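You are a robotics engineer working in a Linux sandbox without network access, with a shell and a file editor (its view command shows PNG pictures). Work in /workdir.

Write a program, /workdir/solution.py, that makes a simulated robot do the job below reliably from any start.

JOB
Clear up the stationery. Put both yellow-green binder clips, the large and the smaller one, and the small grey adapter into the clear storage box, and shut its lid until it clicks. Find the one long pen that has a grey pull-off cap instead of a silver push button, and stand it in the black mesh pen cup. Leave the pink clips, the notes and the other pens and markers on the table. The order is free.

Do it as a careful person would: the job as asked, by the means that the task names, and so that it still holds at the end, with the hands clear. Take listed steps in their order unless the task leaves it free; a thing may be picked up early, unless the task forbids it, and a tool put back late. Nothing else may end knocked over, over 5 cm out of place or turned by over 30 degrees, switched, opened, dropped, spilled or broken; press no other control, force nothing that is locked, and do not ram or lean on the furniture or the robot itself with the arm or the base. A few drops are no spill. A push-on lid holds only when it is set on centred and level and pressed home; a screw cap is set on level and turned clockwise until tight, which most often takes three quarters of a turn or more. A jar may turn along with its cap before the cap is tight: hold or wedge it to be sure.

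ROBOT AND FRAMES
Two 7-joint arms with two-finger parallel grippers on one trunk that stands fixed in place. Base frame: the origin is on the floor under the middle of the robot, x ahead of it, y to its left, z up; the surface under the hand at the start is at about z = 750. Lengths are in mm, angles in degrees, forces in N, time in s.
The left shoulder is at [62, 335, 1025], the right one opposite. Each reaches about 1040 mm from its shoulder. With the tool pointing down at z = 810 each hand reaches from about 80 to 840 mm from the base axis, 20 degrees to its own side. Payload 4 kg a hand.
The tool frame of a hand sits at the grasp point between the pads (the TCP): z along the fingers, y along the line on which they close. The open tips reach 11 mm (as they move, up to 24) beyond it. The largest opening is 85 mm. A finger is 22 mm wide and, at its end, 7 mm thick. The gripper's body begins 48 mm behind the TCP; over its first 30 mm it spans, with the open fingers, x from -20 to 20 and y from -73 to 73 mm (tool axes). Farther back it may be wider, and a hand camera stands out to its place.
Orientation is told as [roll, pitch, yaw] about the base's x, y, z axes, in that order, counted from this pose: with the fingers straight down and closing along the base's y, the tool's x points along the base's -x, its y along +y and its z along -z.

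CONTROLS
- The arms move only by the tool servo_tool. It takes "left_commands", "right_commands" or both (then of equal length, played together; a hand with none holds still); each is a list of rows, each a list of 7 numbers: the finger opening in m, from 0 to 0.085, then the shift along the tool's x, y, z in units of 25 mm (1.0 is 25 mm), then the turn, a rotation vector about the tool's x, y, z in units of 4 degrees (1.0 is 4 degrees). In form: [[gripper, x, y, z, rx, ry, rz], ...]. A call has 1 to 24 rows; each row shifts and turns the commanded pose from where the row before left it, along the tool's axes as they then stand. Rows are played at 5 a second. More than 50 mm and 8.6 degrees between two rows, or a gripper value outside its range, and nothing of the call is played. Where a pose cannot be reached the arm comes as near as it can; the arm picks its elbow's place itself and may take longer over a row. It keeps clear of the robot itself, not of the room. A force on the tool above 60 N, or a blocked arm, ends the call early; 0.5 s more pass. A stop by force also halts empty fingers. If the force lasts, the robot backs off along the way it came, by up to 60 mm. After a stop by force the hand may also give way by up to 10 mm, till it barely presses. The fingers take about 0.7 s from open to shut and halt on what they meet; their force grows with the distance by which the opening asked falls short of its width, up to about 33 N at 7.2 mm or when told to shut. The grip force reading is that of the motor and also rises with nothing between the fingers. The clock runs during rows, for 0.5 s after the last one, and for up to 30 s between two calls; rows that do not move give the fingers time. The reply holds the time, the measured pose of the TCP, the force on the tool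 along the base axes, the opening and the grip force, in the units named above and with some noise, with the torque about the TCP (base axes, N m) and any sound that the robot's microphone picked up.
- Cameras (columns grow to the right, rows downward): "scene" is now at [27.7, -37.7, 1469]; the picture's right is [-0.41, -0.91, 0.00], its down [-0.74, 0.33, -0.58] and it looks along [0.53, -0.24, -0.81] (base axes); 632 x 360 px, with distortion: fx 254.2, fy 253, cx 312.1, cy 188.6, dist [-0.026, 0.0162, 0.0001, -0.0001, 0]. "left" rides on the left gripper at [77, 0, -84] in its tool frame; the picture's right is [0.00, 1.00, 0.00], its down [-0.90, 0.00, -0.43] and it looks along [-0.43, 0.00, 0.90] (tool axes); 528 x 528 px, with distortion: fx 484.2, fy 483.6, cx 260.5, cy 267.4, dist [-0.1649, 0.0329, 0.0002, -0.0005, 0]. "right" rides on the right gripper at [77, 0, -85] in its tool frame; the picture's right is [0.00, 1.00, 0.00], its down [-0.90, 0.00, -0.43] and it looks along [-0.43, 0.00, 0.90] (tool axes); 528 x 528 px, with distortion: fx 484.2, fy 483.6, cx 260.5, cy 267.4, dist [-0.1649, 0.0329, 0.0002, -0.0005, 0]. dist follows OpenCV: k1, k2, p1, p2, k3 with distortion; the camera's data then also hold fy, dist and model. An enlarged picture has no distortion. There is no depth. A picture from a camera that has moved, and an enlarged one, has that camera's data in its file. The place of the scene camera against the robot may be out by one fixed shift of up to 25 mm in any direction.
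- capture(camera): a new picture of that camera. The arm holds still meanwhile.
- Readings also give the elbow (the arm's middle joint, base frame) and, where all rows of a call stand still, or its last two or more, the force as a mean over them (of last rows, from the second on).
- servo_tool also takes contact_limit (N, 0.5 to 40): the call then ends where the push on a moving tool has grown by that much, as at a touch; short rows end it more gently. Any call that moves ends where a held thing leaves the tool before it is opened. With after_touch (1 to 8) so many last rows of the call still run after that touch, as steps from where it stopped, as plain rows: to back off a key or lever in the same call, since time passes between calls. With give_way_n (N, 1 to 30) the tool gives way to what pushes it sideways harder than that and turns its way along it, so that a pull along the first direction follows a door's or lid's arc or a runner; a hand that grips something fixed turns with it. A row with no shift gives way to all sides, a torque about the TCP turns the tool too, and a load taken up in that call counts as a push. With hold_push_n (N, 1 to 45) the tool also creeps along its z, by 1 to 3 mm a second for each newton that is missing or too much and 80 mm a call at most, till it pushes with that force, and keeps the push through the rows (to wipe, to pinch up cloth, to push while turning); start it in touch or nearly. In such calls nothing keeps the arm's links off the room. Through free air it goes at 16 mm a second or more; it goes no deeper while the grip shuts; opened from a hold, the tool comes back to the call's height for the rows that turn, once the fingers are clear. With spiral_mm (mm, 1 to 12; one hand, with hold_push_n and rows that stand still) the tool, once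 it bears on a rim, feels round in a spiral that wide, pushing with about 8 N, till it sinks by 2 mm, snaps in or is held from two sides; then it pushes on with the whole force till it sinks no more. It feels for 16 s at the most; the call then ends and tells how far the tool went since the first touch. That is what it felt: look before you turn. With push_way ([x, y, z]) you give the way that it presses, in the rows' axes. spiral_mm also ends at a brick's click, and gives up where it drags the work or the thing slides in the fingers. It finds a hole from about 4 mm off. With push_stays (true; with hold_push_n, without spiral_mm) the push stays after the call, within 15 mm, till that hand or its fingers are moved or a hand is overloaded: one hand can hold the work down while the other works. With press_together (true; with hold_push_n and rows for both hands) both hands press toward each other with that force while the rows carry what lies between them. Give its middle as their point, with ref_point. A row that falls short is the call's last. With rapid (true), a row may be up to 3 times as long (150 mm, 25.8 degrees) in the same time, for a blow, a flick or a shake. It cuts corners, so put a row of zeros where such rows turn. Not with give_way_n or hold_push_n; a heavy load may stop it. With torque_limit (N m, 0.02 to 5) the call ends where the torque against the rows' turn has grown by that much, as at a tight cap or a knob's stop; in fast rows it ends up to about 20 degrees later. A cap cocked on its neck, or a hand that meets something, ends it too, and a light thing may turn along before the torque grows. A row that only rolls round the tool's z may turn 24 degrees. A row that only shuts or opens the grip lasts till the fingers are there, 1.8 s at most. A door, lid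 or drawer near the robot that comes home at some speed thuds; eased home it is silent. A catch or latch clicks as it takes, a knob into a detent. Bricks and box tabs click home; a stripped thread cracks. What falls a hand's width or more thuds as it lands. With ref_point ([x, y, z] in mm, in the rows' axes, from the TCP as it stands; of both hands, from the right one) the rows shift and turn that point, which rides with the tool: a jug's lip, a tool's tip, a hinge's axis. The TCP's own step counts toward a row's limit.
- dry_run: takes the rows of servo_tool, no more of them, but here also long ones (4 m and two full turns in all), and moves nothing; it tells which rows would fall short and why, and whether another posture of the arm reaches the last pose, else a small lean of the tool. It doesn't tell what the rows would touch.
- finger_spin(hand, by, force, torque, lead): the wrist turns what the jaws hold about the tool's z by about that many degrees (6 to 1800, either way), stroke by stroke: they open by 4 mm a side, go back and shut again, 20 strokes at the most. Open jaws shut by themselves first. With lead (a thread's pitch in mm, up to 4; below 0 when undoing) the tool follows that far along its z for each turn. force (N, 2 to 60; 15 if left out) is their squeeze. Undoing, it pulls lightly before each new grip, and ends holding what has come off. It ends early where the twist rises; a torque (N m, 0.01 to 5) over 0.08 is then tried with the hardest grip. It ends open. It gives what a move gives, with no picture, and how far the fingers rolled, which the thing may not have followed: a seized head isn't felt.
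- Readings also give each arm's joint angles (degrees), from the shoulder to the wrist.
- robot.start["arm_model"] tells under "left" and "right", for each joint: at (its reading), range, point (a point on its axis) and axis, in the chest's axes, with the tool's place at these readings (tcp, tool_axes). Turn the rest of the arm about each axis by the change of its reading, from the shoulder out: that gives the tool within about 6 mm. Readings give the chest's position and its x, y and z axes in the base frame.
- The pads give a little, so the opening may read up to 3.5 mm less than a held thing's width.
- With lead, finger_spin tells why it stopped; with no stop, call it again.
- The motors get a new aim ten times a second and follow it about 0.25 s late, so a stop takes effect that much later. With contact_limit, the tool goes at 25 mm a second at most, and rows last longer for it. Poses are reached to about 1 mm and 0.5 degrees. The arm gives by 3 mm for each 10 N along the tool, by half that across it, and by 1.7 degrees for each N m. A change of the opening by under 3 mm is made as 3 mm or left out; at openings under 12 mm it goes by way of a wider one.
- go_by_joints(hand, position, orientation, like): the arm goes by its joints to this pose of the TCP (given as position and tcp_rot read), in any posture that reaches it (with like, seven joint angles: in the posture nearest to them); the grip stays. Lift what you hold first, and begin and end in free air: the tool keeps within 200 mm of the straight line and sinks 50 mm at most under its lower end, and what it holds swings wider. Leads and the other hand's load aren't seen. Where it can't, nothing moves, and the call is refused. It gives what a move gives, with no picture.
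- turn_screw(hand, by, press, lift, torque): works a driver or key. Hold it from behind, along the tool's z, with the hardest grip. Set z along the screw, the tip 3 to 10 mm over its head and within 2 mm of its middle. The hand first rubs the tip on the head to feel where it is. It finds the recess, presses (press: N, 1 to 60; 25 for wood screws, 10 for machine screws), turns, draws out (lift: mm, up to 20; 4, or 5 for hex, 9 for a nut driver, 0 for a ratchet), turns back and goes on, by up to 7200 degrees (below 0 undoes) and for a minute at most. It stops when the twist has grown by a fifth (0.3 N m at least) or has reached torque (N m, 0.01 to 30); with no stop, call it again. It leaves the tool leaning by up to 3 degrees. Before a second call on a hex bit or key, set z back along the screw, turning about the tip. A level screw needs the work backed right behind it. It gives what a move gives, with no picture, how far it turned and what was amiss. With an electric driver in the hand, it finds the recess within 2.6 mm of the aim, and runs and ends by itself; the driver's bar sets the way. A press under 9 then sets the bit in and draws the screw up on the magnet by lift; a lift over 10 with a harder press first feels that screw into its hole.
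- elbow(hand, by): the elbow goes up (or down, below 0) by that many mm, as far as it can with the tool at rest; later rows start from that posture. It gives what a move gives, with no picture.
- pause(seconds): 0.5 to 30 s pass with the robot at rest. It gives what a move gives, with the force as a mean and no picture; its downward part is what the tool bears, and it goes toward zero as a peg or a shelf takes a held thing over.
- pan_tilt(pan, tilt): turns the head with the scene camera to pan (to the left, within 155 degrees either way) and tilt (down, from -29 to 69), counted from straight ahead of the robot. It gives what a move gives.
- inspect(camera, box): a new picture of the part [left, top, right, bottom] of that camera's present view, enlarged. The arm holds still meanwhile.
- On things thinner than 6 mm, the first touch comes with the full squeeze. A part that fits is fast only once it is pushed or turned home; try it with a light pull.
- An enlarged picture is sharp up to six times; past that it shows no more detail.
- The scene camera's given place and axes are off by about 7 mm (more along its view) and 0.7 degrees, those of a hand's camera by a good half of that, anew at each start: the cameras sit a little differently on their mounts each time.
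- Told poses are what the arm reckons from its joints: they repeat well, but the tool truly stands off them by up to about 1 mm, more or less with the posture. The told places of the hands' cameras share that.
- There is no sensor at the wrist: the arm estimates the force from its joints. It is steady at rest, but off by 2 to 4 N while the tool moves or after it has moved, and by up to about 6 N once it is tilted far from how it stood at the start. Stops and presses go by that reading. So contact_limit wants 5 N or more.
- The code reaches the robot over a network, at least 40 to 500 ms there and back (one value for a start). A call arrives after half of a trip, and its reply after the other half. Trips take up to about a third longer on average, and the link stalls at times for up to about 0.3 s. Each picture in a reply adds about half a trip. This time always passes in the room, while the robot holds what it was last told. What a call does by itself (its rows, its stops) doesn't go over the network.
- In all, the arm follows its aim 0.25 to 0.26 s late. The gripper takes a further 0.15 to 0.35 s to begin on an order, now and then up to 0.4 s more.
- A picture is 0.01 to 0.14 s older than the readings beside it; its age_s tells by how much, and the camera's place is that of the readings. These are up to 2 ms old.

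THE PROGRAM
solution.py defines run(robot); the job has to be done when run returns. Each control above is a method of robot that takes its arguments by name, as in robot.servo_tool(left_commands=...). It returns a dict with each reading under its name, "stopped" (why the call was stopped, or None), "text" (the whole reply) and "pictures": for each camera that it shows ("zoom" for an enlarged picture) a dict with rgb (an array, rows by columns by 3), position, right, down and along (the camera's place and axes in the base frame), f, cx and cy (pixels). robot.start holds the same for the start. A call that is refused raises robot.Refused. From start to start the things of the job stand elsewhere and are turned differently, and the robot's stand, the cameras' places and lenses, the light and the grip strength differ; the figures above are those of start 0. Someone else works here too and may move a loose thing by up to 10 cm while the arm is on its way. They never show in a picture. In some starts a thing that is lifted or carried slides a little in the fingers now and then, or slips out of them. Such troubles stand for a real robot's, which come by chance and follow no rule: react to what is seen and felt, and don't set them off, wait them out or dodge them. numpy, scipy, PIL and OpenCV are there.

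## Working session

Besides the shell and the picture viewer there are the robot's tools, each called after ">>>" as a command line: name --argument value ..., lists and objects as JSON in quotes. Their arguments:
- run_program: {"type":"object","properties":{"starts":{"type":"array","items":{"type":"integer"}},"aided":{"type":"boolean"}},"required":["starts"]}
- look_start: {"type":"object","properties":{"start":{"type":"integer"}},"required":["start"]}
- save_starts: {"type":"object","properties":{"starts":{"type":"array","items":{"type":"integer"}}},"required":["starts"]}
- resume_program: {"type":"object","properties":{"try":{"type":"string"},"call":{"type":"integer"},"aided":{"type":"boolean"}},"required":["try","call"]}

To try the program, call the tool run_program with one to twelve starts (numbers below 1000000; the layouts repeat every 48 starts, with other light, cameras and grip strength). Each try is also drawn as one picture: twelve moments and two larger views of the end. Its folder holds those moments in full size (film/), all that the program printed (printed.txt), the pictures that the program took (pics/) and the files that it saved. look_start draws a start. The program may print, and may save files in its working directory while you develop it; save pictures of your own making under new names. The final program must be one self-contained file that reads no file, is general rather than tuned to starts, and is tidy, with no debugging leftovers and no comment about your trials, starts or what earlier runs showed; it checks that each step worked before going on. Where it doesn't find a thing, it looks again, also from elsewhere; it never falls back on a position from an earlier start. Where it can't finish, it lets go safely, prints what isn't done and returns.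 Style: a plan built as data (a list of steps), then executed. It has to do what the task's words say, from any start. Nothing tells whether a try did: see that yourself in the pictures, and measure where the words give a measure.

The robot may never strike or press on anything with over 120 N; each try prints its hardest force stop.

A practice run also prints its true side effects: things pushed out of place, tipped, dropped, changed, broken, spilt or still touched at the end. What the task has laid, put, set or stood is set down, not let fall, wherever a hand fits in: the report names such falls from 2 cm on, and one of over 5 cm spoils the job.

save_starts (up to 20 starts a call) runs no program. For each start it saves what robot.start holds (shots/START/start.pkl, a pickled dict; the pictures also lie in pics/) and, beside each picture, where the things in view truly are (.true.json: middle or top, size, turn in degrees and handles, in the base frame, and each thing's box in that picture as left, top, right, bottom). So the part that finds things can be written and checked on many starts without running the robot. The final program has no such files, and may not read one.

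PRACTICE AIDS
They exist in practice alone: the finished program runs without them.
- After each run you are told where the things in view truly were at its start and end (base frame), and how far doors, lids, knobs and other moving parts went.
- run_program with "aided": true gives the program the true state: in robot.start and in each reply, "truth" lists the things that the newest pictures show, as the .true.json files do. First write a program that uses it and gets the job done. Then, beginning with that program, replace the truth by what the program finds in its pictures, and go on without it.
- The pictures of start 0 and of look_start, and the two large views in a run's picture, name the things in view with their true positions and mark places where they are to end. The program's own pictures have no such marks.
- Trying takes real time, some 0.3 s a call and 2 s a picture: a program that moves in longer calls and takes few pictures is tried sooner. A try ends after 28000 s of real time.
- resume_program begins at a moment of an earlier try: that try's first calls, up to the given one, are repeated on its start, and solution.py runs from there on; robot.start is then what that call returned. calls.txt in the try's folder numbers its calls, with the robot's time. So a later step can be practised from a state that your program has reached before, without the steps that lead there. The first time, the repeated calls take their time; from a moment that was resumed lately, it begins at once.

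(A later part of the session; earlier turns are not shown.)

View /workdir/runs/037_start864003/film.png

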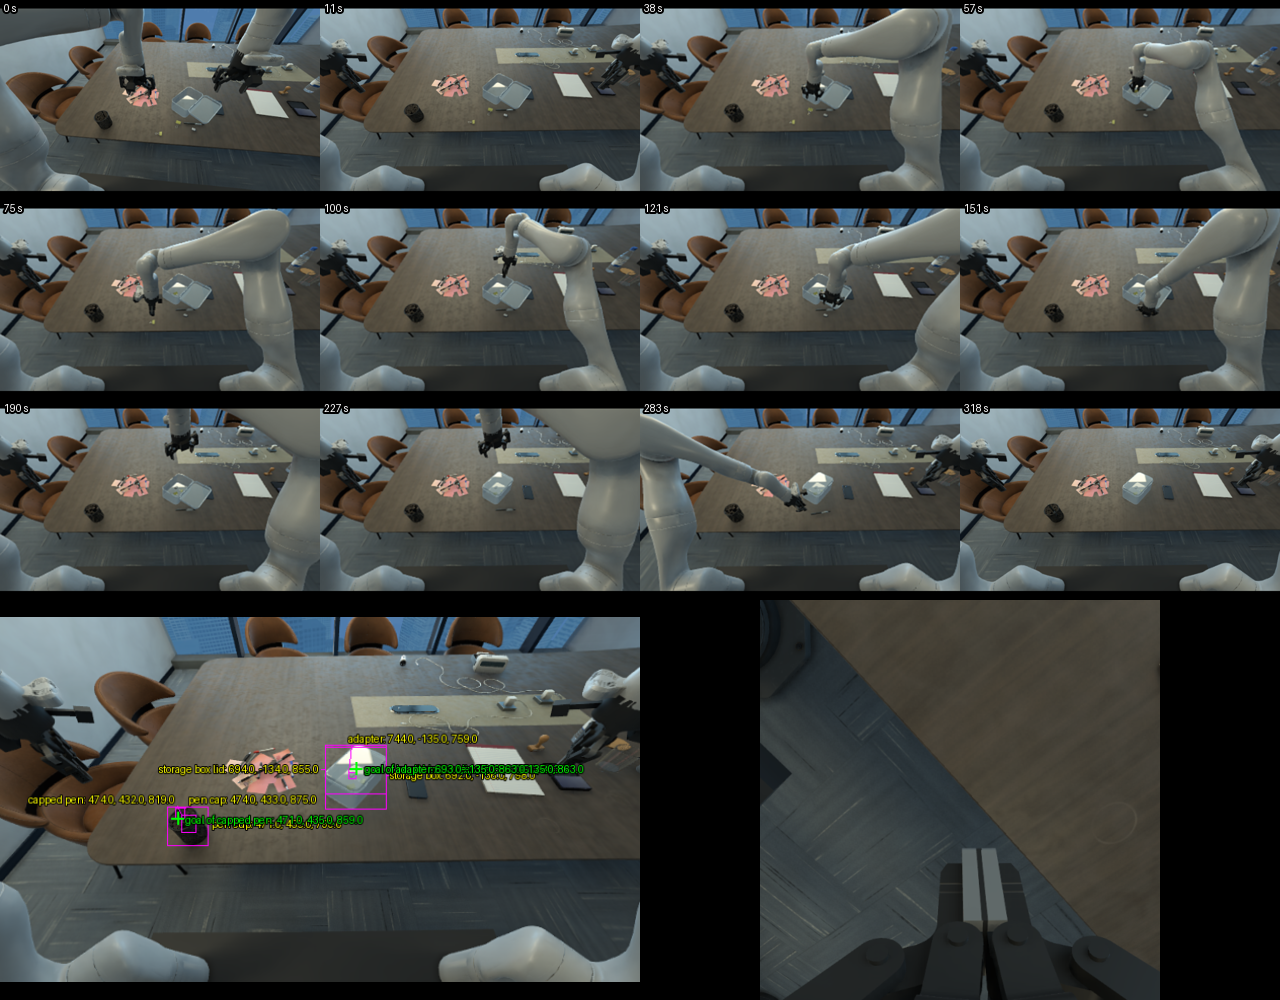

